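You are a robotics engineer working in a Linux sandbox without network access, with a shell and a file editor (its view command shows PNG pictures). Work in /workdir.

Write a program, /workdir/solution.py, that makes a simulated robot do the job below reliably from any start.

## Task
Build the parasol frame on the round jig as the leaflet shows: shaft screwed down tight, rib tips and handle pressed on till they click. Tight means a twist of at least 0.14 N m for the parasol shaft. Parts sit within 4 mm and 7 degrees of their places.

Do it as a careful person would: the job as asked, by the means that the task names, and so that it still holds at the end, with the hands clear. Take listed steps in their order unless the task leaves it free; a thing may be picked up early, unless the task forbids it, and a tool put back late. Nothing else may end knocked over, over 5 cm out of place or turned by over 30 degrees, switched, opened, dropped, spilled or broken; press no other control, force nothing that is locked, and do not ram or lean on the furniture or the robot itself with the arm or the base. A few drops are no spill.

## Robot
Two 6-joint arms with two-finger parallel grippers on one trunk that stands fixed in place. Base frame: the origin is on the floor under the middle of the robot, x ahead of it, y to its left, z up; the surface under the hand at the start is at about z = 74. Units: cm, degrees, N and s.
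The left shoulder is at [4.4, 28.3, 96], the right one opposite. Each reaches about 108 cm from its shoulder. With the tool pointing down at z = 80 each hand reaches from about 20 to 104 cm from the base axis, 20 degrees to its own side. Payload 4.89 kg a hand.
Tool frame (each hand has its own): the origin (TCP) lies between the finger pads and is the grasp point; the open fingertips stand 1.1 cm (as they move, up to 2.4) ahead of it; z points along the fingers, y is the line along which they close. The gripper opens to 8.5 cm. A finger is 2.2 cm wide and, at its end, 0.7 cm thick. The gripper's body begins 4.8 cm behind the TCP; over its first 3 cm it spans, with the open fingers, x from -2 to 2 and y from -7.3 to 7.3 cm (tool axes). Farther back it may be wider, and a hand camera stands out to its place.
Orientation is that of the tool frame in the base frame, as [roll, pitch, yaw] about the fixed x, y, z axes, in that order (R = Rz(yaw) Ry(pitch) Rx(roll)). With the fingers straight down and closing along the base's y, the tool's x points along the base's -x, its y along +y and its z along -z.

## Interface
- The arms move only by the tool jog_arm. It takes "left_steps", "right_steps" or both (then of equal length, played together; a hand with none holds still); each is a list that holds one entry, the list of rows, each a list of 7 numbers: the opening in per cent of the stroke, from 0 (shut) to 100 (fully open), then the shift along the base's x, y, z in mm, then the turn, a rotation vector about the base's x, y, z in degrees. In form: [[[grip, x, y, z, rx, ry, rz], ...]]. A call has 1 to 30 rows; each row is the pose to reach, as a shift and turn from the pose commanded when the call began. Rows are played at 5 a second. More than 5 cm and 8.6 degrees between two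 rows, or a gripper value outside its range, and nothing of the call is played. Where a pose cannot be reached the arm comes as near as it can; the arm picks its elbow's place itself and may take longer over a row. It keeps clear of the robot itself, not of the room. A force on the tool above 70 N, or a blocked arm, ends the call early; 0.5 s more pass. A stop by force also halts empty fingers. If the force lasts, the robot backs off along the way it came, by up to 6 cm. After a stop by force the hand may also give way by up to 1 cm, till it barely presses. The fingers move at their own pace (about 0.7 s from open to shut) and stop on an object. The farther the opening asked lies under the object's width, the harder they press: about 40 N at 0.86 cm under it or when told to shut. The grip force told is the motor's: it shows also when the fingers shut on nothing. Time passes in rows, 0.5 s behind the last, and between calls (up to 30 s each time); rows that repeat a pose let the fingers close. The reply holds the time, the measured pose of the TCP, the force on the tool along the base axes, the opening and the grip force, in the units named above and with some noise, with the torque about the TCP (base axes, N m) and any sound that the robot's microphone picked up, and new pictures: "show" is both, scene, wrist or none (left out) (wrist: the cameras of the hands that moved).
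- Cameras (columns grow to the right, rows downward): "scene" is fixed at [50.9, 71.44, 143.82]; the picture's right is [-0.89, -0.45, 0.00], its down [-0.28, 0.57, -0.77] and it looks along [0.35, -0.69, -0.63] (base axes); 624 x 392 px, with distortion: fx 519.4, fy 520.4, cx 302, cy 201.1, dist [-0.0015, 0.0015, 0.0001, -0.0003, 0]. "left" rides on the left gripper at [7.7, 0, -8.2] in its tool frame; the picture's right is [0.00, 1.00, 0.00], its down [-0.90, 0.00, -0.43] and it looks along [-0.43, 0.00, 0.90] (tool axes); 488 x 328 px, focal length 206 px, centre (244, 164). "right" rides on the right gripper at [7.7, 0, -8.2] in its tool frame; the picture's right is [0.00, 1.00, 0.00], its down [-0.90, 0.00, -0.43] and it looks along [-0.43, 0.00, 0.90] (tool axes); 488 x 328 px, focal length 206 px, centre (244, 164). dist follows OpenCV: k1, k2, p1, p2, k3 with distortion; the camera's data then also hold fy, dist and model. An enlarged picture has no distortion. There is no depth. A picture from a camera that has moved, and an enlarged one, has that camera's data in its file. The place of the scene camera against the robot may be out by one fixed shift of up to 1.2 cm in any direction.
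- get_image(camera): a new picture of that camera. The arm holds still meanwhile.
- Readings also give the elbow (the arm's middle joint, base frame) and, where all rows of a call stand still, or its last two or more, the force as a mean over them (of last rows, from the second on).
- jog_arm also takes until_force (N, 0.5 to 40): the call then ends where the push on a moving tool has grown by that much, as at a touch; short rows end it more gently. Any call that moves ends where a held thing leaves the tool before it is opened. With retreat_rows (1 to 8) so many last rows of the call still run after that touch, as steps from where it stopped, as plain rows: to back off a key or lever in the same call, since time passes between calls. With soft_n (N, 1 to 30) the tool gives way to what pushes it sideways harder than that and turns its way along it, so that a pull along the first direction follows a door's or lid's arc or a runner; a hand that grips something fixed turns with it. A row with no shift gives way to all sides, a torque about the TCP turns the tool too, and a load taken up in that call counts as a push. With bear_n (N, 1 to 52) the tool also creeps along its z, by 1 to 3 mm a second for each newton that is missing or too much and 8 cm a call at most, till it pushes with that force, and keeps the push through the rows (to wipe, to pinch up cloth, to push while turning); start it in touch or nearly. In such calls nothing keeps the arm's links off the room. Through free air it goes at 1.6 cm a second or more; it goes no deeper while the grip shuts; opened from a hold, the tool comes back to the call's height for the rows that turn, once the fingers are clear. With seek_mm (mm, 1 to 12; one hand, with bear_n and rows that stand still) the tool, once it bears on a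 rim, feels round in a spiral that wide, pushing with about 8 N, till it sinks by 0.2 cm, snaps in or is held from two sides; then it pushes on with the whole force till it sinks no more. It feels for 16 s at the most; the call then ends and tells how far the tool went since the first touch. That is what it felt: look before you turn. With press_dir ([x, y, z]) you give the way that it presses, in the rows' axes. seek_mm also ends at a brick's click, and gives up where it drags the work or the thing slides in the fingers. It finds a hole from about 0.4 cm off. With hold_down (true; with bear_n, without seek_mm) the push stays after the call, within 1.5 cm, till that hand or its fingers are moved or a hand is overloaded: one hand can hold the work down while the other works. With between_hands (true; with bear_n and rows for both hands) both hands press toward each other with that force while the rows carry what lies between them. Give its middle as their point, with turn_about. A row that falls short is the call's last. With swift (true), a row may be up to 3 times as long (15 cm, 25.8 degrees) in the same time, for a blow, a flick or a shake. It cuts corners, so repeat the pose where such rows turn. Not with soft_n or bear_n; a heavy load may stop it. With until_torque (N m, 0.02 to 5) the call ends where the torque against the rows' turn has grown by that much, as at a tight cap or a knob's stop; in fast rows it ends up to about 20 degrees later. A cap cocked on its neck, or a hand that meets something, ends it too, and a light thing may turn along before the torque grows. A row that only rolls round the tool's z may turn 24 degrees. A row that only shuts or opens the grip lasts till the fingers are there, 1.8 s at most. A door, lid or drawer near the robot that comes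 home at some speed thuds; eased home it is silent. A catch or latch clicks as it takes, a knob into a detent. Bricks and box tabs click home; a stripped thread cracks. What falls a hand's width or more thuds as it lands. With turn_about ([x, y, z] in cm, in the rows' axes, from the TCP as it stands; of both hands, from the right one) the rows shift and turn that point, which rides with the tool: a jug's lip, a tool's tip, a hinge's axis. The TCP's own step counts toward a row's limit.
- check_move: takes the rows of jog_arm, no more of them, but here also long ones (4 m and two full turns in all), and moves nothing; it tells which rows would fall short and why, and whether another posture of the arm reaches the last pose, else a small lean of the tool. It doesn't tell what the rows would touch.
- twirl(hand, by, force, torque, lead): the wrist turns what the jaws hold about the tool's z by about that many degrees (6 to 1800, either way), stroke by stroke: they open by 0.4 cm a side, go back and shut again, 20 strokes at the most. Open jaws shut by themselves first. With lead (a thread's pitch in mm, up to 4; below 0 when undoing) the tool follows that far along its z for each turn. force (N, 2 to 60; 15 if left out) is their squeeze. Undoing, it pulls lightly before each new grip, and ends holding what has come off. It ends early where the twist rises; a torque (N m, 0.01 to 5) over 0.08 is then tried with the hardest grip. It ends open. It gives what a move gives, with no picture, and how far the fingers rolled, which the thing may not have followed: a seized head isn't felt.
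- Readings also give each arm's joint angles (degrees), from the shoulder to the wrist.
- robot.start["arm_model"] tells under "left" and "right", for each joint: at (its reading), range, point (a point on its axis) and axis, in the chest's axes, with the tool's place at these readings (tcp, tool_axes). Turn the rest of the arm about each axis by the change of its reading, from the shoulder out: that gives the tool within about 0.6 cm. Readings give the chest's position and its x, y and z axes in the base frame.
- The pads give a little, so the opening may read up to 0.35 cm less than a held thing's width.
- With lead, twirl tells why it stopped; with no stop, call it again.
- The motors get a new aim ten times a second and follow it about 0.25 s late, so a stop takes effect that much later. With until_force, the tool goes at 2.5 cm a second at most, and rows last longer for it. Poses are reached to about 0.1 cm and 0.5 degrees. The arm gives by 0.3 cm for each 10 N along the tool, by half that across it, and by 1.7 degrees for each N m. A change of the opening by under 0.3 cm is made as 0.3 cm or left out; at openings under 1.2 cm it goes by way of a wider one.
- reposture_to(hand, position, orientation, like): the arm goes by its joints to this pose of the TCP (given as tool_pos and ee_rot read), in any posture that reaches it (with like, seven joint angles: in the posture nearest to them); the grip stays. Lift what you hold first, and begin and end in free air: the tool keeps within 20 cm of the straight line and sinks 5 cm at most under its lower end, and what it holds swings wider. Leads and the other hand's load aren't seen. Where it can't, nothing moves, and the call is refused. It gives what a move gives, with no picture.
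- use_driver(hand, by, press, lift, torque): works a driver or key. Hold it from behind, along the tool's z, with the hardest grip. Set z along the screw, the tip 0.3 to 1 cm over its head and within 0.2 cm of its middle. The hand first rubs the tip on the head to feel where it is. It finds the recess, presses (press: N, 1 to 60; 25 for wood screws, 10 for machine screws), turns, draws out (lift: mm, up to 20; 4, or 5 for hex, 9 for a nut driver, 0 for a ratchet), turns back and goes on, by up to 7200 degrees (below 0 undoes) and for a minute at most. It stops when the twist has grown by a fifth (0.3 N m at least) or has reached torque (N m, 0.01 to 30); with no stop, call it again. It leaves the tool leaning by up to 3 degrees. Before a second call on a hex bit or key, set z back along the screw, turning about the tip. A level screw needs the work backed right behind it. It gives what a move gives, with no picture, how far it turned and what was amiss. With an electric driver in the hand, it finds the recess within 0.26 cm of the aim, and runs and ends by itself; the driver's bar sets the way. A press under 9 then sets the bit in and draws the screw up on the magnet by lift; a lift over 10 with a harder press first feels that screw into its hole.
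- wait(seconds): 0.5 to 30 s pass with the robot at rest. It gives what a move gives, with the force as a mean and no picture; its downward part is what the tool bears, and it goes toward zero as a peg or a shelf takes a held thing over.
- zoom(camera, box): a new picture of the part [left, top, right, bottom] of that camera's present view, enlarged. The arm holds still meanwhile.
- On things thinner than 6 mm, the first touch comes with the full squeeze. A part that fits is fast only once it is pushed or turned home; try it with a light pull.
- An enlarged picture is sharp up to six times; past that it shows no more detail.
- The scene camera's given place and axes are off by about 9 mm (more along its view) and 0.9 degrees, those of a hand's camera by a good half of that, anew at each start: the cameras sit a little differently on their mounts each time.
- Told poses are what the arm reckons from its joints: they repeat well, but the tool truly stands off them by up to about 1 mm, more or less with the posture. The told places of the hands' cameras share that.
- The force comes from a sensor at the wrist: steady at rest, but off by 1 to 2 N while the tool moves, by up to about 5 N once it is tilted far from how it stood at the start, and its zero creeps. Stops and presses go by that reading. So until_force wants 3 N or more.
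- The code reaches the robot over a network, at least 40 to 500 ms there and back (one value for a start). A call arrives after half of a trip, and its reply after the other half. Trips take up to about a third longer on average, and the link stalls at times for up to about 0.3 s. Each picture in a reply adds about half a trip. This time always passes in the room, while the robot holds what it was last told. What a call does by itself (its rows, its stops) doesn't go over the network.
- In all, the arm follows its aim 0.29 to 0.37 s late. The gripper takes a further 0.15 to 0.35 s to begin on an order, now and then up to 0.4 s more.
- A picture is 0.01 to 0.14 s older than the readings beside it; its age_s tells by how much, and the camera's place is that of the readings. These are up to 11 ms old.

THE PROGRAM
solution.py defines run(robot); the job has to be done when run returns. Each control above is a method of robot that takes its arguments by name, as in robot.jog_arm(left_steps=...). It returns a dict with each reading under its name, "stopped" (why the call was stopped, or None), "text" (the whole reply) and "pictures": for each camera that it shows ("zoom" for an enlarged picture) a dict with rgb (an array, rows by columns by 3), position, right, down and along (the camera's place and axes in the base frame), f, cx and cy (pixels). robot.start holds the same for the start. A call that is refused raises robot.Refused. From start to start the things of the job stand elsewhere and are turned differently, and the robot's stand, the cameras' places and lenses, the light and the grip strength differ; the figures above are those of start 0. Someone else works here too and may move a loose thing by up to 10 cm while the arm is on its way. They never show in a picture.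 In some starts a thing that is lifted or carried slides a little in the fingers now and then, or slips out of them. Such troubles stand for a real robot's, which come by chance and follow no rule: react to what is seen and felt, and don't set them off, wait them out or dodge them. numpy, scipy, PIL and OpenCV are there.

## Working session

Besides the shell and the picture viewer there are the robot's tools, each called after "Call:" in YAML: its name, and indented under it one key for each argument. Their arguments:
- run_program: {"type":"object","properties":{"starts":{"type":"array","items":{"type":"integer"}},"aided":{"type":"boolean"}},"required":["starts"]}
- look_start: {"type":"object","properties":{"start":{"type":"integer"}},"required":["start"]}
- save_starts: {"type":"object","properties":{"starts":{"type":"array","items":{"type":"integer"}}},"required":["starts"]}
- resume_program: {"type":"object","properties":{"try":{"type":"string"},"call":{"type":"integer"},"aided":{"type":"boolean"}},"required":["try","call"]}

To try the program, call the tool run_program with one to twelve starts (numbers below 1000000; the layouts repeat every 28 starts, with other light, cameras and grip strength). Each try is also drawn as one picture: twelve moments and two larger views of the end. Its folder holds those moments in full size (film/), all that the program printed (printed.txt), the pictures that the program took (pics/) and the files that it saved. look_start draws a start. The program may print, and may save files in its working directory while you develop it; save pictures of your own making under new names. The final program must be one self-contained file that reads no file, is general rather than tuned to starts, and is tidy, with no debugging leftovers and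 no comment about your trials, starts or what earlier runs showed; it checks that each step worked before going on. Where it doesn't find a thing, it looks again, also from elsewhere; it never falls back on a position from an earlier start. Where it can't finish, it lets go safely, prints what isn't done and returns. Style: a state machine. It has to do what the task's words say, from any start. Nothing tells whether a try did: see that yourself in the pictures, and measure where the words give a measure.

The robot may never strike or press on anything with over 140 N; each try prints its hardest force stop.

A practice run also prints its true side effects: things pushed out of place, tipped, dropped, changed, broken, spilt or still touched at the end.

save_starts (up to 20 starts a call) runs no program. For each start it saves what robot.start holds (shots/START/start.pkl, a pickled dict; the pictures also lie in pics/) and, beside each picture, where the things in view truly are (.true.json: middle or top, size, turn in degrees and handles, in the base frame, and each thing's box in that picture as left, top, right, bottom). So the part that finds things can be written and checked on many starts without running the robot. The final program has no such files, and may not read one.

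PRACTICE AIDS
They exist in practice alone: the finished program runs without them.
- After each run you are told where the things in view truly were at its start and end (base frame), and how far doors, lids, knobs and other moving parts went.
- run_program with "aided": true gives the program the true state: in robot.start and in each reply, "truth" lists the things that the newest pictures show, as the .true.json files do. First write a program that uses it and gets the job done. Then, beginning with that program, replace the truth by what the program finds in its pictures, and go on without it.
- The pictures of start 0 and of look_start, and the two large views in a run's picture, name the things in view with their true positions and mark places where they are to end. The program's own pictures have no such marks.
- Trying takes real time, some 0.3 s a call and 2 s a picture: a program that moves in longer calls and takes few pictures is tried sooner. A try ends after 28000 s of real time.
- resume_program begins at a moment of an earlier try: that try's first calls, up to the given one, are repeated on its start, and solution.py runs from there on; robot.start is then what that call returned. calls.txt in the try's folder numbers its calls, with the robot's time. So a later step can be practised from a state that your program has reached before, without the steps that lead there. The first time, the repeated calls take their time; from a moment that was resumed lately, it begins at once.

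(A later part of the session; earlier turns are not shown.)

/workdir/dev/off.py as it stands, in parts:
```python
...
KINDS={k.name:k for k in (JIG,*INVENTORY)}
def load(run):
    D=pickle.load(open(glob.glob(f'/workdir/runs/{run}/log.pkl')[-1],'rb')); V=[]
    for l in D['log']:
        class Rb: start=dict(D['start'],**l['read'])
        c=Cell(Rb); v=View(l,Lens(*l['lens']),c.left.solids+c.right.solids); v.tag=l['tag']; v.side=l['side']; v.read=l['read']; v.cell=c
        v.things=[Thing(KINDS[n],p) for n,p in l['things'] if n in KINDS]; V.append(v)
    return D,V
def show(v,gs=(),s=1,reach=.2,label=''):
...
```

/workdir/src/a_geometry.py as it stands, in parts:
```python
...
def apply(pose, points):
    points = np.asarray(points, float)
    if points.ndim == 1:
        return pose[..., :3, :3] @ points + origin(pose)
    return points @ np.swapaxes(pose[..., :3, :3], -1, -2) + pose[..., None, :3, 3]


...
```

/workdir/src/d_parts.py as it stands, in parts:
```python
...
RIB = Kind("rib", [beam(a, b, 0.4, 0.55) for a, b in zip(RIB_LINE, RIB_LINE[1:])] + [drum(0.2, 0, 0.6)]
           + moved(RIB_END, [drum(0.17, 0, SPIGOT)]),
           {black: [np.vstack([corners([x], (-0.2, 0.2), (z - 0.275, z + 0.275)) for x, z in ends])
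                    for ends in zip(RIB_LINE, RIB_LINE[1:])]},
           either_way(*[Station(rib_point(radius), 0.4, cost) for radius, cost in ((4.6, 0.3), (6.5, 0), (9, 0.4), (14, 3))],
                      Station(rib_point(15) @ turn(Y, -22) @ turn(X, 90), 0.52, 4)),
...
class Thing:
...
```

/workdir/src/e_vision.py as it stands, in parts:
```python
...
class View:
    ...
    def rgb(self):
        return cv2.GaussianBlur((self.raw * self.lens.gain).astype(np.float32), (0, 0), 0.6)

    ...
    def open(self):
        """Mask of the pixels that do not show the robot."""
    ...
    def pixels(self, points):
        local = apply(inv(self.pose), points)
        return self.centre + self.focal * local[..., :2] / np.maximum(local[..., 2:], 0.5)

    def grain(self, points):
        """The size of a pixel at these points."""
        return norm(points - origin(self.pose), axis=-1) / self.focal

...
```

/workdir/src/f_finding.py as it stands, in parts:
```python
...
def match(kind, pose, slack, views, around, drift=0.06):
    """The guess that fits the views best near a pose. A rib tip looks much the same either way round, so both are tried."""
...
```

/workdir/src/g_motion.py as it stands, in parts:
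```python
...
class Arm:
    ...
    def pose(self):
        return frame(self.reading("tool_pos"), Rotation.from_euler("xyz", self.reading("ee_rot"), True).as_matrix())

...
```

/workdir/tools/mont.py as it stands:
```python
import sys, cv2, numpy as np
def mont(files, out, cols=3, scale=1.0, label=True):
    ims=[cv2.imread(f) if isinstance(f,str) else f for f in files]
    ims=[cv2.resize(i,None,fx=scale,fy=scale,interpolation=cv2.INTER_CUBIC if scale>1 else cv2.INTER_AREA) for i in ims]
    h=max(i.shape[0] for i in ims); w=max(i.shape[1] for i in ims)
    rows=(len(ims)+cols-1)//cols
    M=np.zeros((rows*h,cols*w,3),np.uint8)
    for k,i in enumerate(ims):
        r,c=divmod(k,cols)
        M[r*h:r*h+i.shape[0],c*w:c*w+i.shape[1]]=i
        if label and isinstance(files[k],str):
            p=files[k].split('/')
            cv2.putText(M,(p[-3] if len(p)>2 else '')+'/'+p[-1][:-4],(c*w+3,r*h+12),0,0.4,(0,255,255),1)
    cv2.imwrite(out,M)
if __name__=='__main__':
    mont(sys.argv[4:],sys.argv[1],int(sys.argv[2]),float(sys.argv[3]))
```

Call:
run_program:
  starts: [0]
  aided: true

```text
start 0: the program ran to its end; ended at 2089 s after 915 calls; force stops 0; side effects: none; picture: runs/017_start0/film.png
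truly, at the start (base frame, cm): red crown middle [67.4, -12.4, 76.8], turned -132.0 degrees; parasol rib middle [82.2, 34.0, 78.2], turned -19.0 degrees; parasol rib middle [81.2, 31.0, 78.2], turned -19.0 degrees; parasol rib middle [80.2, 28.1, 78.2], turned -19.0 degrees; parasol rib middle [79.2, 25.2, 78.2], turned -19.0 degrees; parasol rib middle [78.2, 22.2, 78.2], turned -19.0 degrees; parasol rib middle [77.2, 19.3, 78.2], turned -19.0 degrees; keeper disc middle [97.6, -43.8, 74.4], turned -157.0 degrees; red runner middle [94.3, -7.9, 75.6], turned 33.0 degrees; red rib tip middle [67.8, -24.3, 75.2], turned -87.0 degrees; red rib tip middle [67.9, -27.4, 75.2], turned -87.0 degrees; red rib tip middle [68.1, -30.5, 75.2], turned -87.0 degrees; red rib tip middle [68.3, -33.6, 75.2], turned -87.0 degrees; red rib tip middle [68.4, -36.7, 75.2], turned -87.0 degrees; red rib tip middle [68.6, -39.8, 75.2], turned -87.0 degrees; parasol shaft middle [75.8, -25.2, 81.9], turned -91.0 degrees
truly, at the end (base frame, cm): red crown middle [82.2, 1.0, 78.4], turned 30.0 degrees; parasol rib middle [90.7, -4.0, 80.7], turned -30.0 degrees; parasol rib middle [82.2, -8.8, 80.7], turned -90.0 degrees; parasol rib middle [73.8, 5.9, 80.7], turned 150.0 degrees; parasol rib middle [82.2, 10.8, 80.7], turned 90.0 degrees; parasol rib middle [73.7, -3.9, 80.7], turned -150.0 degrees; parasol rib middle [90.7, 5.9, 80.7], turned 30.0 degrees; keeper disc middle [82.2, 0.9, 79.5], turned -42.0 degrees; red runner middle [82.2, 1.0, 85.5], turned 27.0 degrees; red rib tip middle [98.3, 10.3, 82.8], turned -66.0 degrees; red rib tip middle [98.3, -8.4, 82.8], turned -114.0 degrees; red rib tip middle [82.2, 19.5, 82.8], turned -6.0 degrees; red rib tip middle [82.2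, -17.6, 82.8], turned -180.0 degrees; red rib tip middle [66.2, 10.3, 82.7], turned 59.0 degrees; red rib tip middle [66.2, -8.3, 82.7], turned 120.0 degrees; parasol shaft middle [82.2, 1.0, 87.4], turned 54.0 degrees
INSERT: the rib does not go in
INSERT: the rib does not go in
INSERT: the rib does not go in
INSERT: the rib tip does not go in
PICK: the right arm has no free way to [ 68. -34.  82.]
The parasol frame is built.
t 2089.2 calls 915 cpu 105
```

View /workdir/runs/017_start0/film.png

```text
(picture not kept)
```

```bash
cd /workdir && cp -r src bak/src_02 && grep -v '^     ' runs/017_start0/trace.txt | sed 's/  */ /g' | grep -v '^PLAN' | cut -c1-100 | head -150
```

```text
ORIENT call 0 t 0.0
SURVEY call 43 t 112.2
 leg left crown w 5.2 c 0.0 lean 0.0 0.0 [ 67.35 -12.39 73.95] [82.23 1.01 75.57]
PICK call 79 t 187.0
 fit crown sup 0.85 seen 1.00 d [-0.02 -0.05 0.09 0.05 -0.06 -0.11]
INSERT call 86 t 222.3
 fit crown sup 0.71 seen 1.83 d [ 0.01 -0.06 -0.05 -0.16 -0.43 0.03]
 fit jig sup 0.75 seen 0.42 d [ 0. 0. 0. -0. -0. 0.]
CHECK call 96 t 248.4
 fit crown sup 0.87 seen 1.78 d [-0.01 0.02 0.01 0.18 -0.41 0.08]
 leg left rib w 0.4 c 0 lean 10.0 10.0 [74.47 36.63 75.34] [83.69 0.17 77.81]
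PICK call 100 t 252.2
 fit rib sup 0.94 seen 0.80 d [ 0.01 -0.02 -0. 0.01 -0. 0.08]
INSERT call 108 t 273.4
 fit rib sup 0.88 seen 1.03 d [ 0.03 -0.05 0.06 -0.03 0.21 0.02]
 fit crown sup 0.83 seen 0.85 d [-0.01 0.01 -0. -0.02 -0.07 -0.07]
 fit jig sup 0.76 seen 0.26 d [ 0. 0. 0. -0. 0. -0.]
CHECK call 115 t 290.8
 fit rib sup 0.91 seen 1.69 d [-0.02 0.09 -0.06 -0.11 -0.08 -0.02]
 leg left rib w 0.4 c 0 lean 10.0 10.0 [69.49 21.9 75.34] [83.69 1.85 77.81]
PICK call 119 t 294.7
 fit rib sup 0.96 seen 0.79 d [-0. 0.04 -0. -0. 0. 0.02]
INSERT call 126 t 312.9
 fit rib sup 0.89 seen 0.99 d [ 0.03 -0.02 0.03 0.01 0.24 0.03]
 fit crown sup 0.82 seen 0.84 d [-0.01 0. 0.01 0.08 0.06 0.57]
 fit jig sup 0.82 seen 0.22 d [-0. 0. -0. -0. 0. -0.]
CHECK call 132 t 329.8
 fit rib sup 0.89 seen 1.82 d [-0.04 0.01 -0.02 -0.27 0.17 -0.06]
 leg left rib w 0.4 c 0 lean 10.0 10.0 [73.49 33.68 75.34] [82.24 -0.67 77.82]
PICK call 136 t 333.6
 fit rib sup 0.95 seen 0.79 d [-0.01 0.02 -0.01 0.03 -0.01 0.03]
INSERT call 144 t 353.9
 fit rib sup 0.83 seen 0.92 d [ 0.22 -0.01 0.02 0.02 -0.27 0.03]
 fit crown sup 0.84 seen 0.85 d [-0.02 0.01 -0. 0.1 -0.02 -0.35]
 fit jig sup 0.71 seen 0.29 d [ 0. -0. 0. -0. 0. 0.]
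 fit rib sup 0.80 seen 0.94 d [ 0.14 -0.01 -0.02 0.1 -0.15 0.04]
 fit crown sup 0.85 seen 0.84 d [-0.01 0.01 0. 0.06 0. -0.34]
 fit jig sup 0.70 seen 0.29 d [ 0. 0. 0. -0. 0. 0.]
 fit rib sup 0.82 seen 0.95 d [-0.02 0. 0.01 0.09 0.01 0.02]
 fit crown sup 0.82 seen 0.85 d [-0.01 0.01 -0. 0.04 -0.01 -0.13]
 fit jig sup 0.70 seen 0.29 d [ 0. 0. 0. -0. 0. 0.]
 !! the rib does not go in
RECOVER call 178 t 414.4
 leg left rib w 0.4 c 0.0 lean None 10.0 None [82.24 -0.67 77.82]
INSERT call 178 t 414.4
 fit rib sup 0.88 seen 0.96 d [ 0.03 0.01 -0. -0.04 0.25 -0.04]
 fit crown sup 0.91 seen 0.78 d [-0. -0. 0. 0.19 -0.04 0.09]
 fit jig sup 0.81 seen 0.29 d [-0. 0. 0. -0. 0. 0.]
 fit rib sup 0.87 seen 0.96 d [-0.07 -0.01 -0. 0.09 0.11 0.03]
 fit crown sup 0.90 seen 0.79 d [ 0.01 0.01 0. 0.17 -0.01 -0.24]
 fit jig sup 0.81 seen 0.30 d [-0. 0. 0. -0. 0. 0.]
 fit rib sup 0.87 seen 0.95 d [-0.03 -0. 0.04 -0.05 0.1 0.04]
 fit crown sup 0.93 seen 0.76 d [-0. 0.01 0. 0.13 -0.04 0.24]
 fit jig sup 0.81 seen 0.29 d [-0. 0. 0. -0. 0. 0.]
 !! the rib does not go in
RECOVER call 213 t 476.2
 leg left rib w 0.4 c 0.0 lean None 10.0 None [82.24 -0.67 77.82]
INSERT call 213 t 476.2
 fit rib sup 0.87 seen 0.97 d [-0.03 -0.01 -0.01 -0.03 0.1 -0.09]
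 fit crown sup 0.95 seen 0.78 d [ 0. 0.01 0. 0.1 -0.02 0.14]
 fit jig sup 0.81 seen 0.28 d [-0. 0. 0. -0. 0. 0.]
 fit rib sup 0.87 seen 0.95 d [ 0.04 0.01 0.02 -0.04 0.05 -0.02]
 fit crown sup 0.92 seen 0.78 d [-0. 0.01 -0. 0.09 -0.02 -0.25]
 fit jig sup 0.81 seen 0.29 d [-0. 0. 0. -0. 0. 0.]
 fit rib sup 0.86 seen 0.95 d [-0.04 -0.01 -0.03 0.07 -0.01 0.1 ]
 fit crown sup 0.94 seen 0.77 d [ 0.01 -0. 0. 0.11 0. 0.02]
 fit jig sup 0.80 seen 0.28 d [-0. 0. 0. -0. 0. 0.]
 !! the rib does not go in
RECOVER call 245 t 533.3
 leg left rib w 0.4 c 0.0 lean None 10.0 None [82.24 -0.67 77.82]
INSERT call 245 t 533.3
 fit rib sup 0.89 seen 0.95 d [0. 0. 0.02 0.09 0.08 0.01]
 fit crown sup 0.95 seen 0.77 d [-0. 0.01 0. 0.1 -0.03 0.63]
 fit jig sup 0.83 seen 0.28 d [ 0. 0. 0. -0. 0. 0.]
 fit rib sup 0.88 seen 0.96 d [-0.01 -0. -0.01 -0.04 0.07 -0.03]
 fit crown sup 0.95 seen 0.79 d [-0. 0.01 0. 0.06 -0.03 -0.12]
 fit jig sup 0.85 seen 0.28 d [-0. 0. 0. -0. 0. 0.]
CHECK call 270 t 582.2
 fit rib sup 0.79 seen 1.77 d [-0.1 0.04 -0.13 0.11 -0.4 -0.05]
 leg left rib w 0.4 c 0 lean 0.0 0.0 [71.48 27.8 75.35] [82.23 2.69 77.82]
PICK call 274 t 586.0
 fit rib sup 0.96 seen 0.78 d [ 0.03 0.01 0. -0.01 0.01 0.07]
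INSERT call 281 t 604.4
 fit rib sup 0.92 seen 0.92 d [-0.04 0. 0.07 0.01 0.53 0.14]
 fit crown sup 0.85 seen 0.89 d [ 0. -0. -0. 0.02 0.13 0.06]
 fit jig sup 0.79 seen 0.34 d [-0. -0. 0. -0. -0. 0.]
CHECK call 294 t 636.7
 fit rib sup 0.89 seen 1.68 d [-0.01 -0.04 -0.01 0.42 0.3 0.29]
 leg left rib w 0.4 c 0 lean 0.0 0.0 [70.49 24.85 75.35] [80.78 0.16 77.82]
PICK call 298 t 640.3
 fit rib sup 0.96 seen 0.78 d [ 0.01 0.03 -0. 0.03 0. 0.01]
INSERT call 308 t 664.5
 fit rib sup 0.87 seen 0.82 d [0.11 0. 0.04 0.11 0.05 0.09]
 fit crown sup 0.98 seen 0.72 d [ 0.04 -0.01 0. 0.02 0.09 -0.48]
 fit jig sup 0.82 seen 0.25 d [ 0. 0.01 0. -0. 0. -0. ]
 fit rib sup 0.91 seen 0.81 d [ 0. 0.04 0.01 0.13 0.02 -0. ]
 fit crown sup 0.95 seen 0.70 d [ 0. 0.01 0. -0.07 -0.03 -0.25]
 fit jig sup 0.84 seen 0.25 d [ 0. 0. 0. -0. 0. -0.]
CHECK call 325 t 701.4
 fit rib sup 0.89 seen 1.65 d [ 0.05 -0.02 0.04 -0.05 0.67 -0.11]
 leg left rib w 0.4 c 0 lean 10.0 10.0 [72.48 30.73 75.32] [80.78 1.84 77.82]
PICK call 329 t 705.2
 fit rib sup 0.96 seen 0.65 d [-0.09 0. 0. 0. -0.01 -0.05]
INSERT call 337 t 729.4
 fit rib sup 0.86 seen 0.88 d [0.08 0.02 0.07 0.07 0.45 0.01]
 fit crown sup 0.77 seen 0.48 d [ 0.02 -0. 0.01 -0.05 0.02 -0.17]
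 fit jig sup 0.68 seen 0.50 d [ 0. 0. 0. -0. 0. -0.]
CHECK call 344 t 750.0
 fit rib sup 0.87 seen 1.42 d [ 0.03 -0.03 -0.05 -0.5 0.15 -0.09]
 leg right keeper disc w 4.8 c 1.5 lean 20.0 21.0 [ 97.68 -43.81 73.95] [82.26 1. 78.98]
PICK call 348 t 753.6
 fit keeper disc sup 0.98 seen 1.00 d [ 0.06 -0.04 0.06 0.05 -0.28 0. ]
INSERT call 357 t 778.6
 fit keeper disc sup 0.93 seen 1.82 d [-0.09 -0.04 0.01 -0.21 0.32 -0.08]
 fit crown sup 0.93 seen 1.22 d [-0.01 0.02 0. -0.08 -0.03 0.15]
 fit jig sup 0.48 seen 0.08 d [-0. -0. 0. -0. -0. -0.]
CHECK call 365 t 801.8
 fit keeper disc sup 0.99 seen 2.00 d [ 0.01 0. 0.06 -0.01 1.1 -0. ]
 leg right shaft w 1.0 c 0.5 lean 10.0 11.0 [ 75.78 -25.19 74.34] [82.25 1.01 79.89]
PICK call 369 t 805.6
 fit shaft sup 0.82 seen 0.77 d [ 0.02 0.02 -0. -0.09 0.07 -0. ]
INSERT call 376 t 827.7
 fit shaft sup 0.68 seen 1.26 d [-0.03 0.02 0.13 0.02 -0.35 0. ]
 fit crown sup 0.87 seen 0.85 d [-0. -0.01 -0.01 -0.05 -0.12 0.08]
 fit jig sup 0.81 seen 0.19 d [ 0. 0. 0. -0. -0. 0.]
CHECK call 384 t 847.8
 fit shaft sup 0.66 seen 2.00 d [ 0.16 0.01 -0.09 0.06 -0.48 -0. ]
SCREW call 388 t 851.6
 leg right runner w 2.35 c 0.3 lean 30.0 31.0 [94.38 -7.92 73.98] [82.2 0.95 83.88]
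PICK call 450 t 1057.1
 fit runner sup 0.91 seen 1.00 d [ 0.05 0.07 0.1 -0.01 0.03 -0. ]
INSERT call 457 t 1077.2
 fit runner sup 0.88 seen 1.75 d [ 0.04 -0.04 0.05 -0.02 -0.23 -0.01]
 fit crown sup 0.00 seen 0.00 d [-0. 0. 0. 0. 0. 0.]
 fit jig sup 0.78 seen 0.21 d [ 0. 0. -0. -0. -0. -0.]
 fit shaft sup 0.92 seen 0.52 d [ 0.01 0. -0. 0.06 0.18 -0. ]
CHECK call 467 t 1106.5
 fit runner sup 0.90 seen 1.82 d [ 0.18 0.05 -0.05 0.05 -0.64 0. ]
 leg right handle w 2.95 c 0.3 lean 17.0 70.0 [ 87.59 -23.13 75.23] [82.15 0.87 92.47]
PICK call 471 t 1110.3
 fit handle sup 0.99 seen 1.00 d [-0.07 -0.03 0.07 0.08 -0.03 -0.01]
INSERT call 478 t 1132.5
 fit handle sup 0.82 seen 1.47 d [-0.14 -0.02 0.04 0.07 2.98 -0.01]
 fit crown sup 0.84 seen 0.30 d [-0.02 0.01 -0. -0.03 -0.08 0.03]
 fit jig sup 0.01 seen 0.02 d [-0. 0. -0. 0. 0. -0.]
 fit shaft sup 0.67 seen 0.26 d [ 0.01 -0. 0.01 -0.06 0.41 -0. ]
PRESS call 486 t 1153.8
CHECK call 500 t 1172.2
 fit handle sup 0.91 seen 1.93 d [-0.13 0.05 -0.02 0.14 2.3 -0. ]
 leg left rib tip w 2.55 c 2.0 lean 15.0 1.0 [ 68.91 -24.33 75.25] [90.23 21. 74.45]
```

```bash
cd /workdir && cat > tools/tr <<'E'
#!/bin/bash
# tr RUN from to : trace lines between call numbers
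python3 - "$@" <<'P'
import sys,re,glob
run,a,b=sys.argv[1],int(sys.argv[2]),int(sys.argv[3]); n=0; mode=sys.argv[4] if len(sys.argv)>4 else ''
for l in open(glob.glob(f'/workdir/runs/{run}/trace.txt')[0]):
    m=re.match(r'     (\d+) ',l) or re.match(r'[A-Z_]+ call (\d+)',l)
    if m: n=int(m.group(1))
    if a<=n<=b:
        if 's' in mode and (l.startswith('     ') or l.startswith('PLAN') or 'fit jig' in l): continue
        if 'm' not in mode: l=re.sub(r' M \[.*?\]','',l)
        l=re.sub(r'  +',' ',l.rstrip()).replace(',','').replace('0.','.') if 0 else re.sub(r'(?<![\d])0\.','.',re.sub(r'  +',' ',l.rstrip()).replace(',',''))
        print(l[:150])
P
E
chmod +x tools/tr; cat > tools/sf.py <<'E'
# sf.py RUN "idx" cols scale : logged views with their final fits
exec(open('/workdir/dev/off.py').read())
D=pickle.load(open(glob.glob(f'/workdir/runs/{sys.argv[1]}/log.pkl')[-1],'rb')); _,V=load(sys.argv[1]); L=D['log']; ims=[]
for i in map(int,sys.argv[2].split()):
    f=L[i].get('fits') or L[min(i+1,len(L)-1)].get('fits') or [[]]
    ims.append(show(V[i],[] if len(sys.argv)>5 else [Thing(KINDS[n],p) for n,p in f[-1 if L[i]['tag']!='pick' else 0]],2,label=f'{i} {V[i].tag} {V[i].side}'))
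mont(ims,'/workdir/tmp/m.png',int(sys.argv[3]),float(sys.argv[4])/2)
E
tools/tr 017_start0 136 165; tools/tr 017_start0 255 272
```

```text
 136 zoom right pic 48
 fit rib sup .89 seen 1.82 d [-.04 .01 -.02 -.27 .17 -.06]
PLAN call 136 t 333.6
 leg left rib w .4 c 0 lean 10.0 10.0 [73.49 33.68 75.34] [82.24 -.67 77.82]
PICK call 136 t 333.6
 137 r 25 [41.99 -29.94 105.97] F [.2 -.8 -.8] w 1.47 .1
 138 l 7 [86.21 3.35 89.21] F [-.8 .0 -.5] w 1.28 .1
 139 l 13 [77.16 32.38 81.87] F [-.3 .0 -.9] w 1.28 .1
 140 zoom left pic 49
 fit rib sup .95 seen .79 d [-.01 .02 -.01 .03 -.01 .03]
 141 l 12 uf [77.88 32.32 77.8] F [-.2 -.2 -.5] w 1.28 .0
 142 l 3 [77.87 32.2 77.82] F [-.5 .5 -.3] w 1.28 .0
 143 l 3 [77.87 32.2 77.81] F [-.7 .1 -.4] w .4 35.4
 144 l 9 uf [77.85 32.18 81.27] F [-.9 .1 -.9] w .4 35.1
INSERT call 144 t 353.9
 145 l 15 [83.93 .34 101.58] F [-.9 .9 -.8] w .4 35.7
 146 l 10 [82.26 -5.34 82.1] F [-1.1 .5 -.4] w .4 35.5
 147 zoom left pic 50
 148 r 20 [73.62 -14.43 92.54] F [-2.0 -.2 .5] w 1.47 .0
 149 r 7 [73.7 -14.38 87.44] F [-1.1 -.2 -.3] w 1.47 .0
 150 zoom right pic 51
 fit rib sup .83 seen .92 d [ .22 -.01 .02 .02 -.27 .03]
 fit crown sup .84 seen .85 d [-.02 .01 -. .1 -.02 -.35]
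 fit jig sup .71 seen .29 d [ . -. . -. . .]
 151 l 3 [82.27 -5.09 82.12] F [-1.2 .0 -.3] w .4 35.2
 152 l 21 uf [82.28 -5.1 81.43] F [-.5 .7 .6] w .4 35.6 stopped in row 11 (left hand): the force on the tool changed by as muc
 153 l 4 uf [82.24 -5.11 82.11] F [-.4 .2 -.8] w .4 36.0
 154 l 3 [82.36 -5.07 82.08] F [-1.0 .4 -.3] w .4 36.1
 155 l 20 uf [82.32 -5.05 81.42] F [-.6 -.4 .3] w .4 35.4 stopped in row 10 (left hand): the force on the tool changed by as muc
 156 l 4 uf [82.39 -5.02 82.12] F [-.8 .0 -.7] w .4 35.3
 157 l 3 [82.13 -5.12 82.12] F [-.6 .4 -.4] w .4 35.5
 158 l 21 uf [82.15 -5.19 80.89] F [-.1 -.7 .7] w .4 36.0 stopped in row 14 (left hand): the force on the tool changed by as muc
 159 l 5 uf [82.12 -5.09 82.11] F [-.1 -.1 -.2] w .4 35.4
 160 zoom left pic 52
 161 zoom right pic 53
 fit rib sup .80 seen .94 d [ .14 -.01 -.02 .1 -.15 .04]
 fit crown sup .85 seen .84 d [-.01 .01 . .06 . -.34]
 fit jig sup .70 seen .29 d [ . . . -. . .]
 162 l 3 [82.35 -5.13 82.15] F [-.7 -.1 -.3] w .4 35.7
 163 l 3 [82.4 -4.96 82.12] F [-1.2 -.1 -.3] w .4 35.8
 164 l 3 [82.38 -5.11 82.14] F [-.9 .9 -.1] w .4 35.0
 165 l 21 uf [82.36 -5.09 81.08] F [-1.7 .3 .8] w .4 35.9 stopped in row 13 (left hand): the force on the tool changed by as muc
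 255 l 21 uf [82.32 -5.04 81.47] F [-.5 .9 .7] w .4 35.2 stopped in row 11 (left hand): the force on the tool changed by as muc
 256 l 4 uf [82.31 -5.05 82.13] F [-.8 -.1 -.5] w .4 35.5
 257 l 3 [82.17 -5.01 82.12] F [-.8 .3 -.5] w .4 35.2
 258 l 21 uf [82.18 -4.99 81.44] F [-.6 .4 1.0] w .4 34.9 stopped in row 10 (left hand): the force on the tool changed by as muc
 259 l 4 uf [82.19 -5.0 82.13] F [-.5 -.2 -.4] w .4 35.7
 260 zoom left pic 70
 261 zoom right pic 71
 fit rib sup .88 seen .96 d [-.01 -. -.01 -.04 .07 -.03]
 fit crown sup .95 seen .79 d [-. .01 . .06 -.03 -.12]
 fit jig sup .85 seen .28 d [-. . . -. . .]
 262 l 3 [82.34 -5.12 82.13] F [-.5 .6 -.5] w .4 35.1
 263 l 21 uf [82.31 -5.13 80.97] F [-.6 .6 .2] w .4 35.6 stopped in row 14 (left hand): the force on the tool changed by as muc
 264 l 5 uf [82.34 -5.15 82.14] F [-.8 .5 -.5] w .4 35.7
 265 l 3 [82.34 -4.94 82.22] F [-.8 -.2 -.2] w .4 35.3
 266 l 3 [82.2 -4.88 82.12] F [-.5 .3 -.3] w .4 35.1
 267 l 21 uf [82.21 -4.9 81.43] F [-.4 .5 .4] w .4 35.3 stopped in row 10 (left hand): the force on the tool changed by as muc
 268 l 4 uf [82.19 -4.88 82.17] F [-.9 .3 -.6] w .4 35.4
 269 l 3 [82.25 -5.2 82.18] F [-1.2 .1 -.2] w .4 35.5
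 270 l 21 uf [82.19 -5.24 80.3] F [-.5 .1 .1] w .4 35.8 stopped in row 21 (left hand): the force on the tool changed by as muc
CHECK call 270 t 582.2
 271 l 3 [82.19 -5.24 80.3] F [-.4 -.3 -.2] w 1.28 .0
 272 l 7 [82.25 -4.48 84.4] F [-.4 -.7 -.5] w 1.28 .0
```

```bash
cd /workdir && python3 tools/sf.py 017_start0 "50 51 70 71" 2 1.6
```

```text
(no output)
```

View /workdir/tmp/m.png

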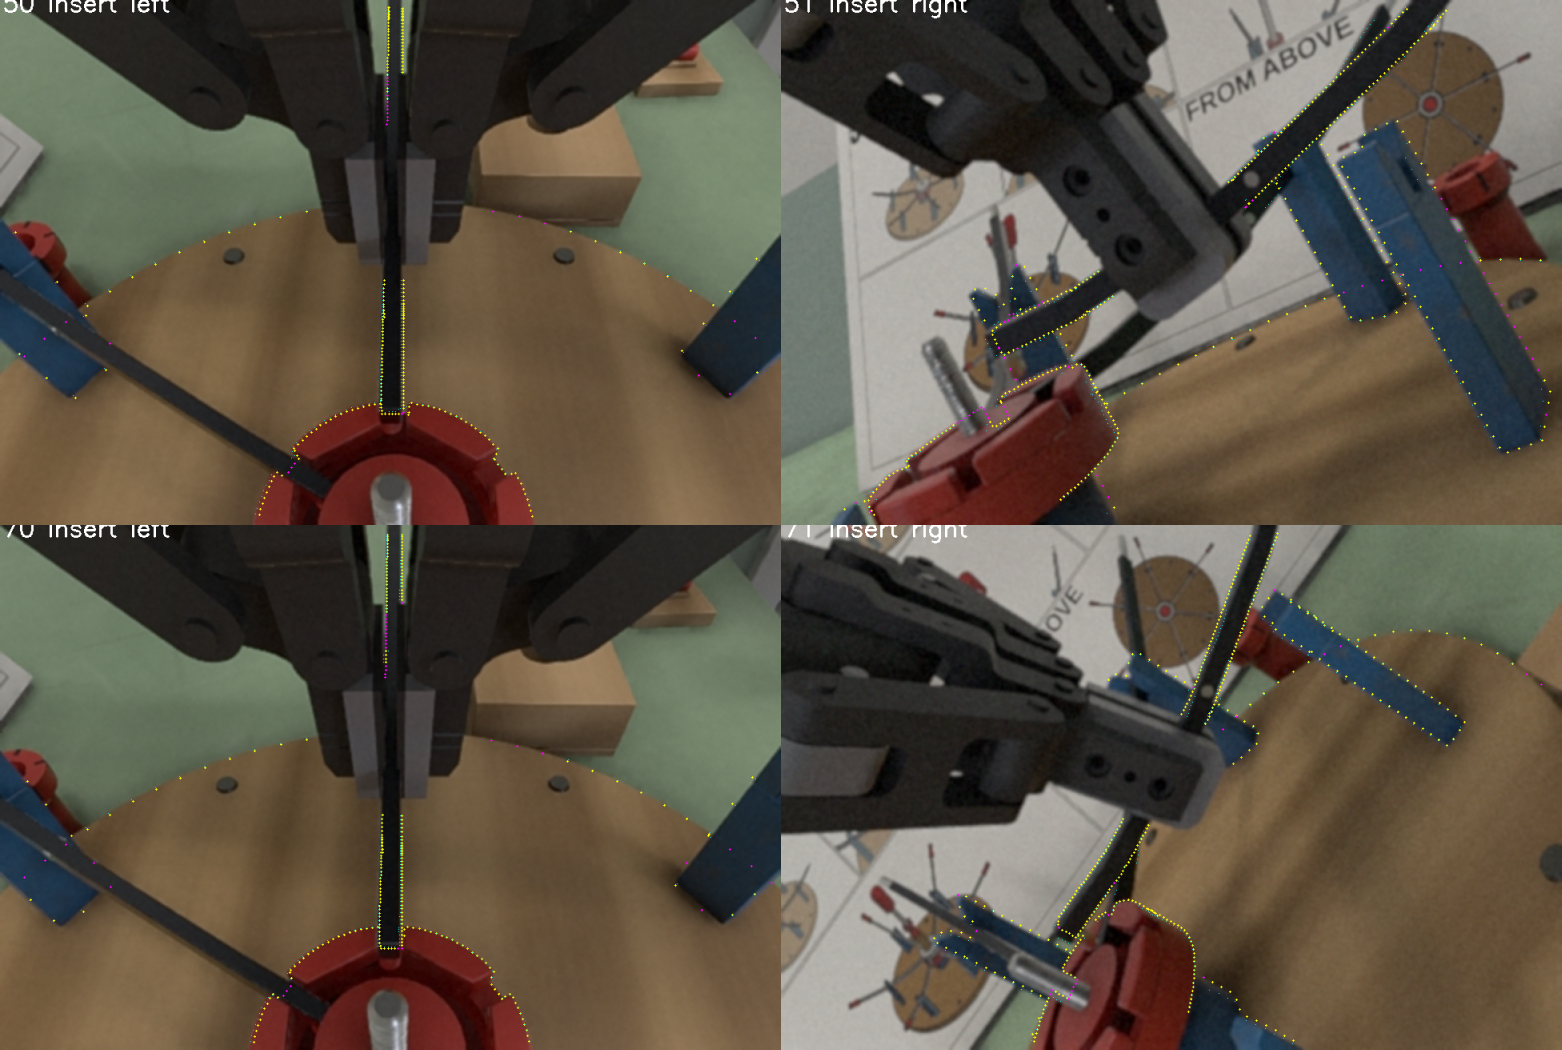

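```bash
cd /workdir && cat > tmp/t2.py <<'E'
exec(open('/workdir/dev/off.py').read())
D,V=load('017_start0'); L=D['log']; ims=[]
def crop(v,P,pts,half=1.6,size=380,label=''):
    c=v.pixels(P); r=half/v.grain(P); s=size/2/r
    M=np.array([[s,0,size/2-s*c[0]],[0,s,size/2-s*c[1]]])
    im=cv2.warpAffine((255*np.clip(v.rgb[...,::-1]/200,0,1)**.6).astype('u1'),M,(size,size),flags=cv2.INTER_CUBIC)
    for p in pts: cv2.circle(im,tuple(np.round((v.pixels(p)-c)*s+size/2).astype(int).tolist()),1,(0,255,255),-1)
    if v.pose[2,1]>0: im=im[::-1,::-1].copy()
    cv2.putText(im,label,(3,14),0,.5,(255,255,255),1); return im
idx=[i for i,l in enumerate(L) if l['tag']=='insert' and l.get('fits') and l['fits'][0][0][0]=='rib']; print(idx)
for i in [idx[0],idx[1],51,71,idx[-4],idx[-3]]:
    P=L[i]['fits'][0][0][1]
    pts=apply(P,np.vstack([RIB.shapes[black][0][:4],[[0,0,0],[0,0,.55]]]))
    for j in(i-1,i): ims.append(crop(V[j],apply(P,[0,0,.5]),pts,label=str(j)))
mont(ims,'/workdir/tmp/m.png',4,1)
E
python3 tmp/t2.py
```

```text
[41, 46, 51, 53, 55, 57, 59, 61, 63, 65, 67, 69, 71, 76, 81, 83, 88]
```

View /workdir/tmp/m.png

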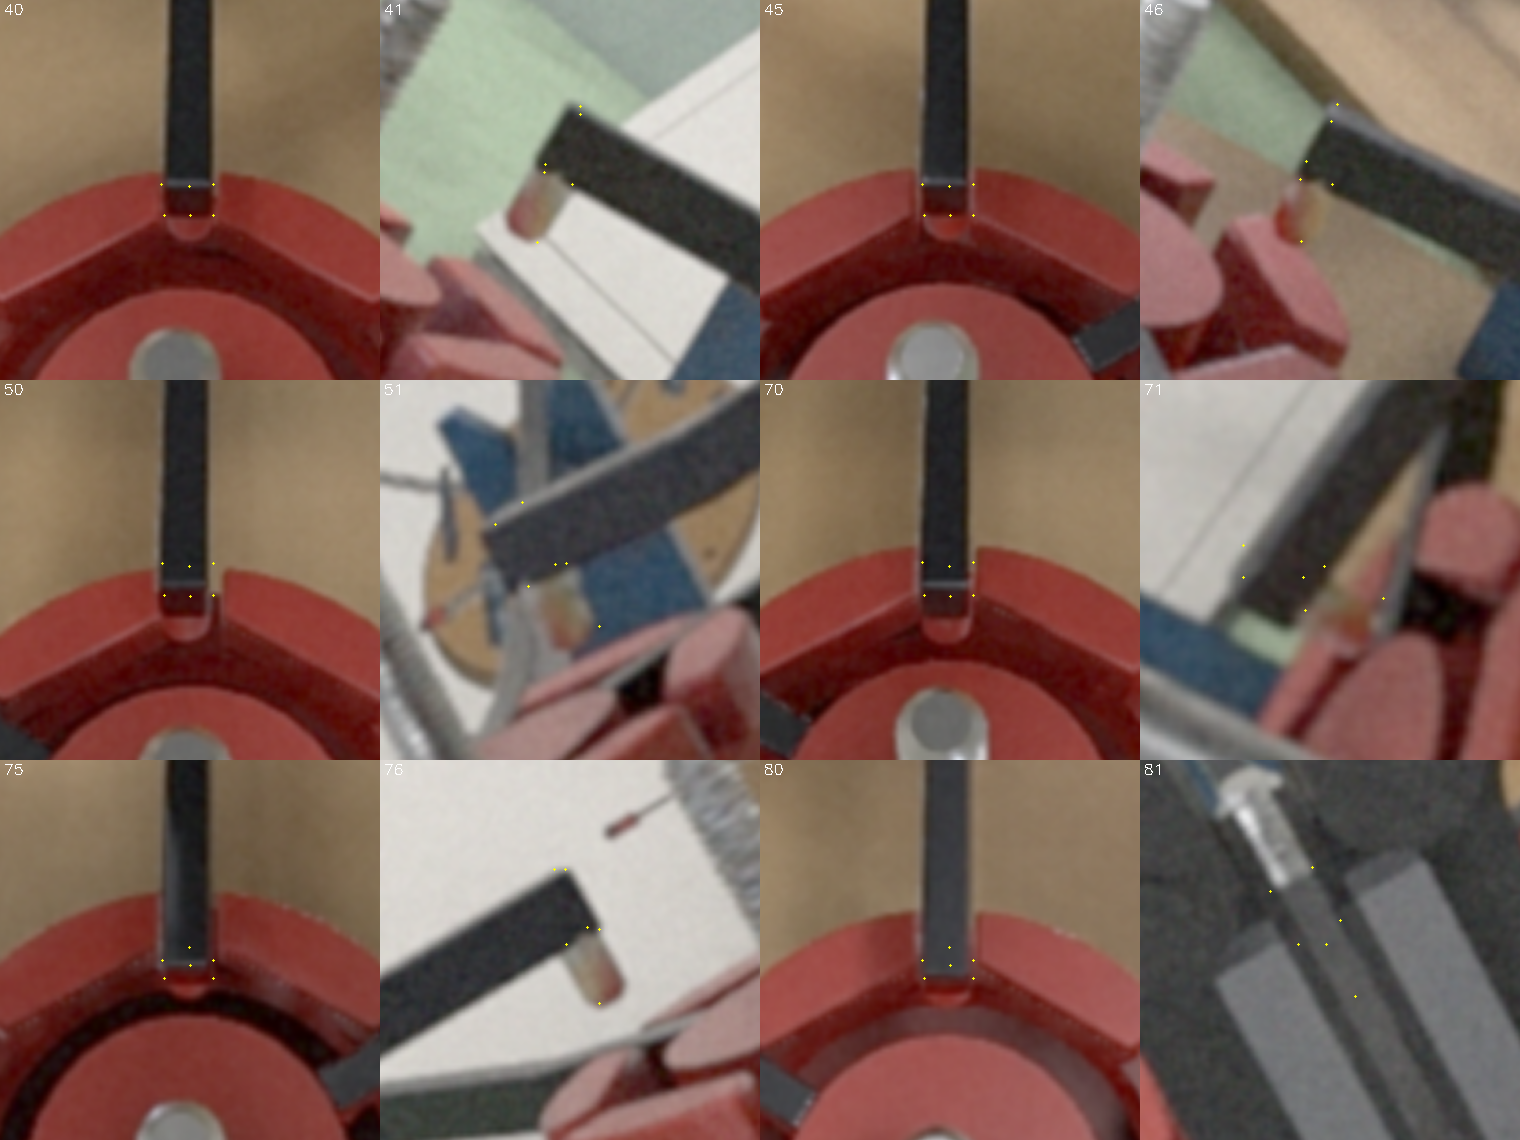

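```bash
cd /workdir && tools/tr 017_start0 379 450 m | cut -c1-110; tools/tr 017_start0 484 502| cut -c1-110
```

```text
 379 zoom right pic 97
 380 l 20 [72.23 6.77 90.83] F [.0 .7 .3] M [.13 -.05 .06] w 1.28 .1
 381 zoom left pic 98
 fit shaft sup .68 seen 1.26 d [-.03 .02 .13 .02 -.35 . ]
 fit crown sup .87 seen .85 d [-. -.01 -.01 -.05 -.12 .08]
 fit jig sup .81 seen .19 d [ . . . -. -. .]
 382 r 3 [81.93 .63 96.45] F [.2 -1.1 -.2] M [.15 .06 .0] w .99 39.9
 383 r 3 [81.99 .66 96.51] F [-.1 -1.6 -.2] M [.21 .04 -.02] w .99 39.7
 384 r 22 uf [82.03 .56 94.99] F [-.9 .0 .8] M [.21 .06 -.03] w .99 39.8 stopped in row 18 (right hand): the f
CHECK call 384 t 847.8
 385 r 3 [82.03 .56 94.99] F [-.6 -.7 .3] M [.11 -.03 -.04] w 1.85 .0
 386 r 7 [81.65 -.07 99.1] F [.7 -1.6 .0] M [.23 .14 .0] w 1.85 .0
 387 zoom left pic 99
 388 zoom right pic 100
 fit shaft sup .66 seen 2.00 d [ .16 .01 -.09 .06 -.48 -. ]
PLAN call 388 t 851.6
SCREW call 388 t 851.6
 389 r 18 [42.03 -30.0 105.97] F [.7 -.6 -.1] M [.1 .13 -.01] w 1.85 .1
 390 l 19 [78.08 -4.97 142.7] F [-.1 -.3 1.4] M [.25 .05 .18] w 2.79 .0
 391 l 23 [81.75 -.1 98.7] F [-.5 -.8 .0] M [.08 -.13 .01] w 2.79 .1
 392 l 12 uf [82.03 .61 94.53] F [-.2 -.7 .0] M [.06 -.07 .03] w 2.79 .0
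 393 l 3 [82.03 .61 94.54] F [.1 -.6 -.1] M [.06 -.05 .03] w .97 40.0
 394 l 30 [82.06 1.01 94.54] F [-1.1 .5 -.1] M [.0 -.17 .07] w .97 40.2
 395 l 6 [82.17 .97 94.54] F [-.3 .2 -.5] M [-.01 -.06 .05] w .97 39.8
 396 l 3 [82.17 .97 94.55] F [-.3 .1 -.5] M [-.05 -.06 .03] w 2.75 .0
 397 l 30 [82.0 .62 94.54] F [-.3 -.8 -1.1] M [.12 -.09 .05] w 2.75 .0
 398 l 6 [82.08 .59 94.48] F [-.1 -.3 -.2] M [.01 -.05 .02] w 2.75 .0
 399 l 3 [82.06 .61 94.48] F [-.5 -.4 -.1] M [.06 .0 .02] w .99 39.2
 400 l 30 [82.08 .99 94.51] F [-.9 1.1 -.1] M [-.09 -.13 .07] w .99 40.0
 401 l 6 [82.25 .92 94.53] F [-1.4 .9 .4] M [.09 -.13 .06] w .99 39.8
 402 l 3 [82.25 .92 94.53] F [-1.1 .0 .1] M [.0 -.15 .04] w 2.75 .1
 403 l 30 [81.92 .64 94.52] F [-.8 -.4 -.4] M [.04 -.16 .02] w 2.75 .0
 404 l 6 [82.03 .61 94.55] F [-.9 -1.0 -.3] M [.11 -.15 .01] w 2.75 .1
 405 l 3 [82.03 .61 94.54] F [-.5 -1.3 -.3] M [.16 -.13 .02] w .97 39.7
 406 l 30 [82.08 .98 94.57] F [-1.4 1.0 -.6] M [-.13 -.24 .09] w .97 39.4
 407 l 6 [82.13 1.01 94.56] F [-1.4 -.3 .4] M [-.1 .07 .04] w .97 39.9
 408 l 3 [82.16 1.0 94.55] F [-.7 .5 .4] M [-.09 -.12 .04] w 2.75 .0
 409 l 30 [82.0 .63 94.55] F [-.9 -.3 -.4] M [.02 -.15 .02] w 2.75 .1
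 410 l 6 [82.05 .57 94.51] F [-.3 -.4 -.5] M [.03 -.09 .02] w 2.75 .1
 411 l 3 [82.04 .58 94.51] F [-.5 -.7 -.8] M [.09 -.07 .01] w .99 39.7
 412 l 30 [82.11 1.03 94.53] F [-.9 .1 -.2] M [.05 -.14 .06] w .99 39.5
 413 l 6 [82.22 .99 94.51] F [-1.1 .1 -.8] M [.0 -.12 .05] w .99 39.1
 414 l 3 [82.22 .99 94.52] F [-1.3 -.5 -1.0] M [.02 -.18 .04] w 2.75 .0
 415 l 30 [81.98 .66 94.56] F [-.8 .3 -.4] M [-.06 -.17 .01] w 2.75 .0
 416 l 6 [82.09 .6 94.56] F [-1.0 -.7 -.8] M [.07 -.18 -.01] w 2.75 .1
 417 l 3 [82.09 .61 94.56] F [-1.1 -.9 -.3] M [.1 -.17 .0] w .99 39.8
 418 l 30 [82.07 .98 94.54] F [-.7 1.1 -.6] M [-.08 -.11 .06] w .97 40.4
 419 l 6 [82.15 .95 94.54] F [-.1 1.1 -.3] M [-.12 -.03 .06] w .97 39.7
 420 l 3 [82.15 .95 94.55] F [-.3 .6 -.1] M [-.1 -.06 .05] w 2.84 .0
 421 l 30 [81.96 .64 94.47] F [-.6 .1 -.8] M [-.03 -.13 .01] w 2.84 .0
 422 l 6 [82.06 .57 94.5] F [-.3 -.3 -.9] M [.03 -.08 .02] w 2.84 .1
 423 l 3 [82.05 .57 94.51] F [-.6 -.3 -.5] M [.03 -.09 .02] w .99 40.0
 424 l 30 [82.17 1.06 94.51] F [-1.2 -.2 -.3] M [-.01 -.04 .08] w .99 40.0
 425 l 6 [82.22 1.04 94.5] F [-.4 -.4 -.1] M [.06 .03 .03] w .99 39.5
 426 l 3 [82.26 1.0 94.5] F [.0 .1 .0] M [-.04 -.03 .03] w 2.84 .2
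 427 l 30 [81.97 .65 94.61] F [-.7 -.7 -.6] M [.07 -.15 .03] w 2.84 .1
 428 l 6 [82.02 .61 94.56] F [-1.2 -1.0 -.4] M [.11 -.19 .0] w 2.84 .0
 429 l 3 [82.02 .6 94.57] F [-.8 -1.2 -.1] M [.13 -.14 .01] w .99 40.1
 430 l 30 [82.05 1.05 94.56] F [-.3 .9 -.4] M [-.04 -.07 .09] w .99 40.0
 431 l 6 [82.15 .97 94.55] F [-.2 -.1 2.7] M [.06 -.05 .04] w .99 39.6
 432 l 3 [82.15 .97 94.55] F [-.8 -.5 .1] M [.05 -.14 .04] w 2.75 .0
 433 l 30 [81.98 .67 94.53] F [-.7 -.8 -.3] M [.09 -.16 .03] w 2.75 .0
 434 l 6 [82.05 .56 94.48] F [-.2 -.2 -.5] M [.01 -.06 .02] w 2.75 .1
 435 l 3 [82.05 .55 94.49] F [-.4 -.3 -.2] M [.01 -.08 .02] w .97 39.5
 436 l 30 [82.15 1.12 94.52] F [-.8 1.6 -.3] M [-.01 -.17 .2] w .99 39.5
 437 l 6 [82.26 1.02 94.53] F [.5 1.0 -.8] M [.0 -.02 .19] w .99 39.8
 438 l 3 [82.26 1.02 94.53] F [-.5 .2 -.6] M [-.05 -.1 .05] w 2.84 .2
 439 l 3 [82.26 1.02 94.53] F [-.6 .4 -.2] M [-.07 -.11 .05] w 3.76 .0
 440 l 7 [82.64 1.58 98.62] F [-1.1 -.2 -.2] M [.0 -.17 .04] w 3.76 .0
 441 l 18 [76.09 -2.04 119.74] F [-1.0 .1 -.4] M [-.02 -.19 .06] w 3.76 .2
 442 l 18 [78.13 -4.51 90.53] F [-.2 -1.6 .8] M [.06 -.04 .13] w 3.76 .1
 443 l 7 [80.14 -1.94 86.67] F [-.9 -1.1 .2] M [.05 -.15 .04] w 3.76 .1
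 444 l 12 uf [81.76 .32 83.62] F [-1.0 -1.3 .5] M [.05 -.16 .04] w 3.76 .1
 445 l 3 [81.75 .32 83.63] F [-1.4 -1.3 .4] M [.13 -.22 .07] w 2.0 40.0
 446 l 3 [81.7 .35 83.62] F [-4.1 -.9 2.6] M [-.05 -.05 .15] w 2.0 39.9
 447 l 3 [81.65 .39 83.61] F [-3.9 -1.8 2.6] M [.07 -.04 .36] w 2.0 40.2
 448 l 3 [81.64 .41 83.62] F [-.7 -1.3 .0] M [.1 -.13 .1] w 3.81 .0
 449 l 3 [81.64 .41 83.62] F [-.4 -1.4 .0] M [.11 -.1 .12] w 4.69 .1
 450 l 7 [79.88 -1.58 86.64] F [-.7 -1.2 .4] M [.07 -.11 .07] w 4.69 .0
PLAN call 450 t 1057.1
 leg right runner w 2.35 c .3 lean 30.0 31.0 [94.38 -7.92 73.98] [82.2 .95 83.88]
PICK call 450 t 1057.1
 484 r 3 [80.57 .87 100.18] F [-1.6 1.2 .4] w 2.97 35.3
 485 r 23 uf [80.59 1.0 97.72] F [-1.3 1.5 .8] w 2.97 35.7
 486 r 10 uf [80.47 .98 97.43] F [-1.4 1.0 1.9] w 2.97 35.3 stopped in row 6 (right hand): the force on the to
PRESS call 486 t 1153.8
 487 r 3 [80.52 1.01 97.42] F [-1.9 1.0 3.4] w 2.97 35.4
 488 r 3 [80.47 .99 97.41] F [-1.6 .7 6.7] w 2.97 35.1
 489 r 3 [80.42 .98 97.4] F [-1.4 1.3 8.3] w 2.97 35.8
 490 r 3 [80.49 .96 97.38] F [-1.5 2.4 11.4] w 2.97 35.3
 491 r 3 [80.49 .99 97.38] F [-1.2 .7 13.0] w 2.97 35.8
 492 r 3 [80.42 .97 97.37] F [-1.4 1.1 17.4] w 2.97 35.3
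 493 r 3 [80.46 .97 97.36] F [-1.7 2.6 19.7] w 2.97 35.2
 494 r 3 [80.47 .99 97.35] F [-1.2 1.3 21.3] w 2.97 35.6
 495 r 3 [80.5 .98 97.33] F [-1.7 2.2 24.0] w 2.97 35.0
 496 r 3 [80.44 .98 97.32] F [.2 2.1 25.8] w 2.97 34.8
 497 r 3 [80.49 .95 97.25] F [-1.2 2.2 28.8] w 2.97 34.5 snap
 498 r 3 [80.51 .99 97.25] F [.5 1.6 18.7] w 2.97 34.6
 499 r 3 [80.53 .97 97.26] F [1.0 2.3 13.2] w 2.97 35.1
 500 r 3 [80.57 1.01 97.27] F [.7 2.1 9.7] w 2.97 34.7
CHECK call 500 t 1172.2
 501 r 3 [80.57 1.01 97.27] F [-1.1 1.6 1.0] w 3.87 .0
 502 r 7 [76.59 .95 97.96] F [-.4 1.2 -.1] w 3.87 .2
```

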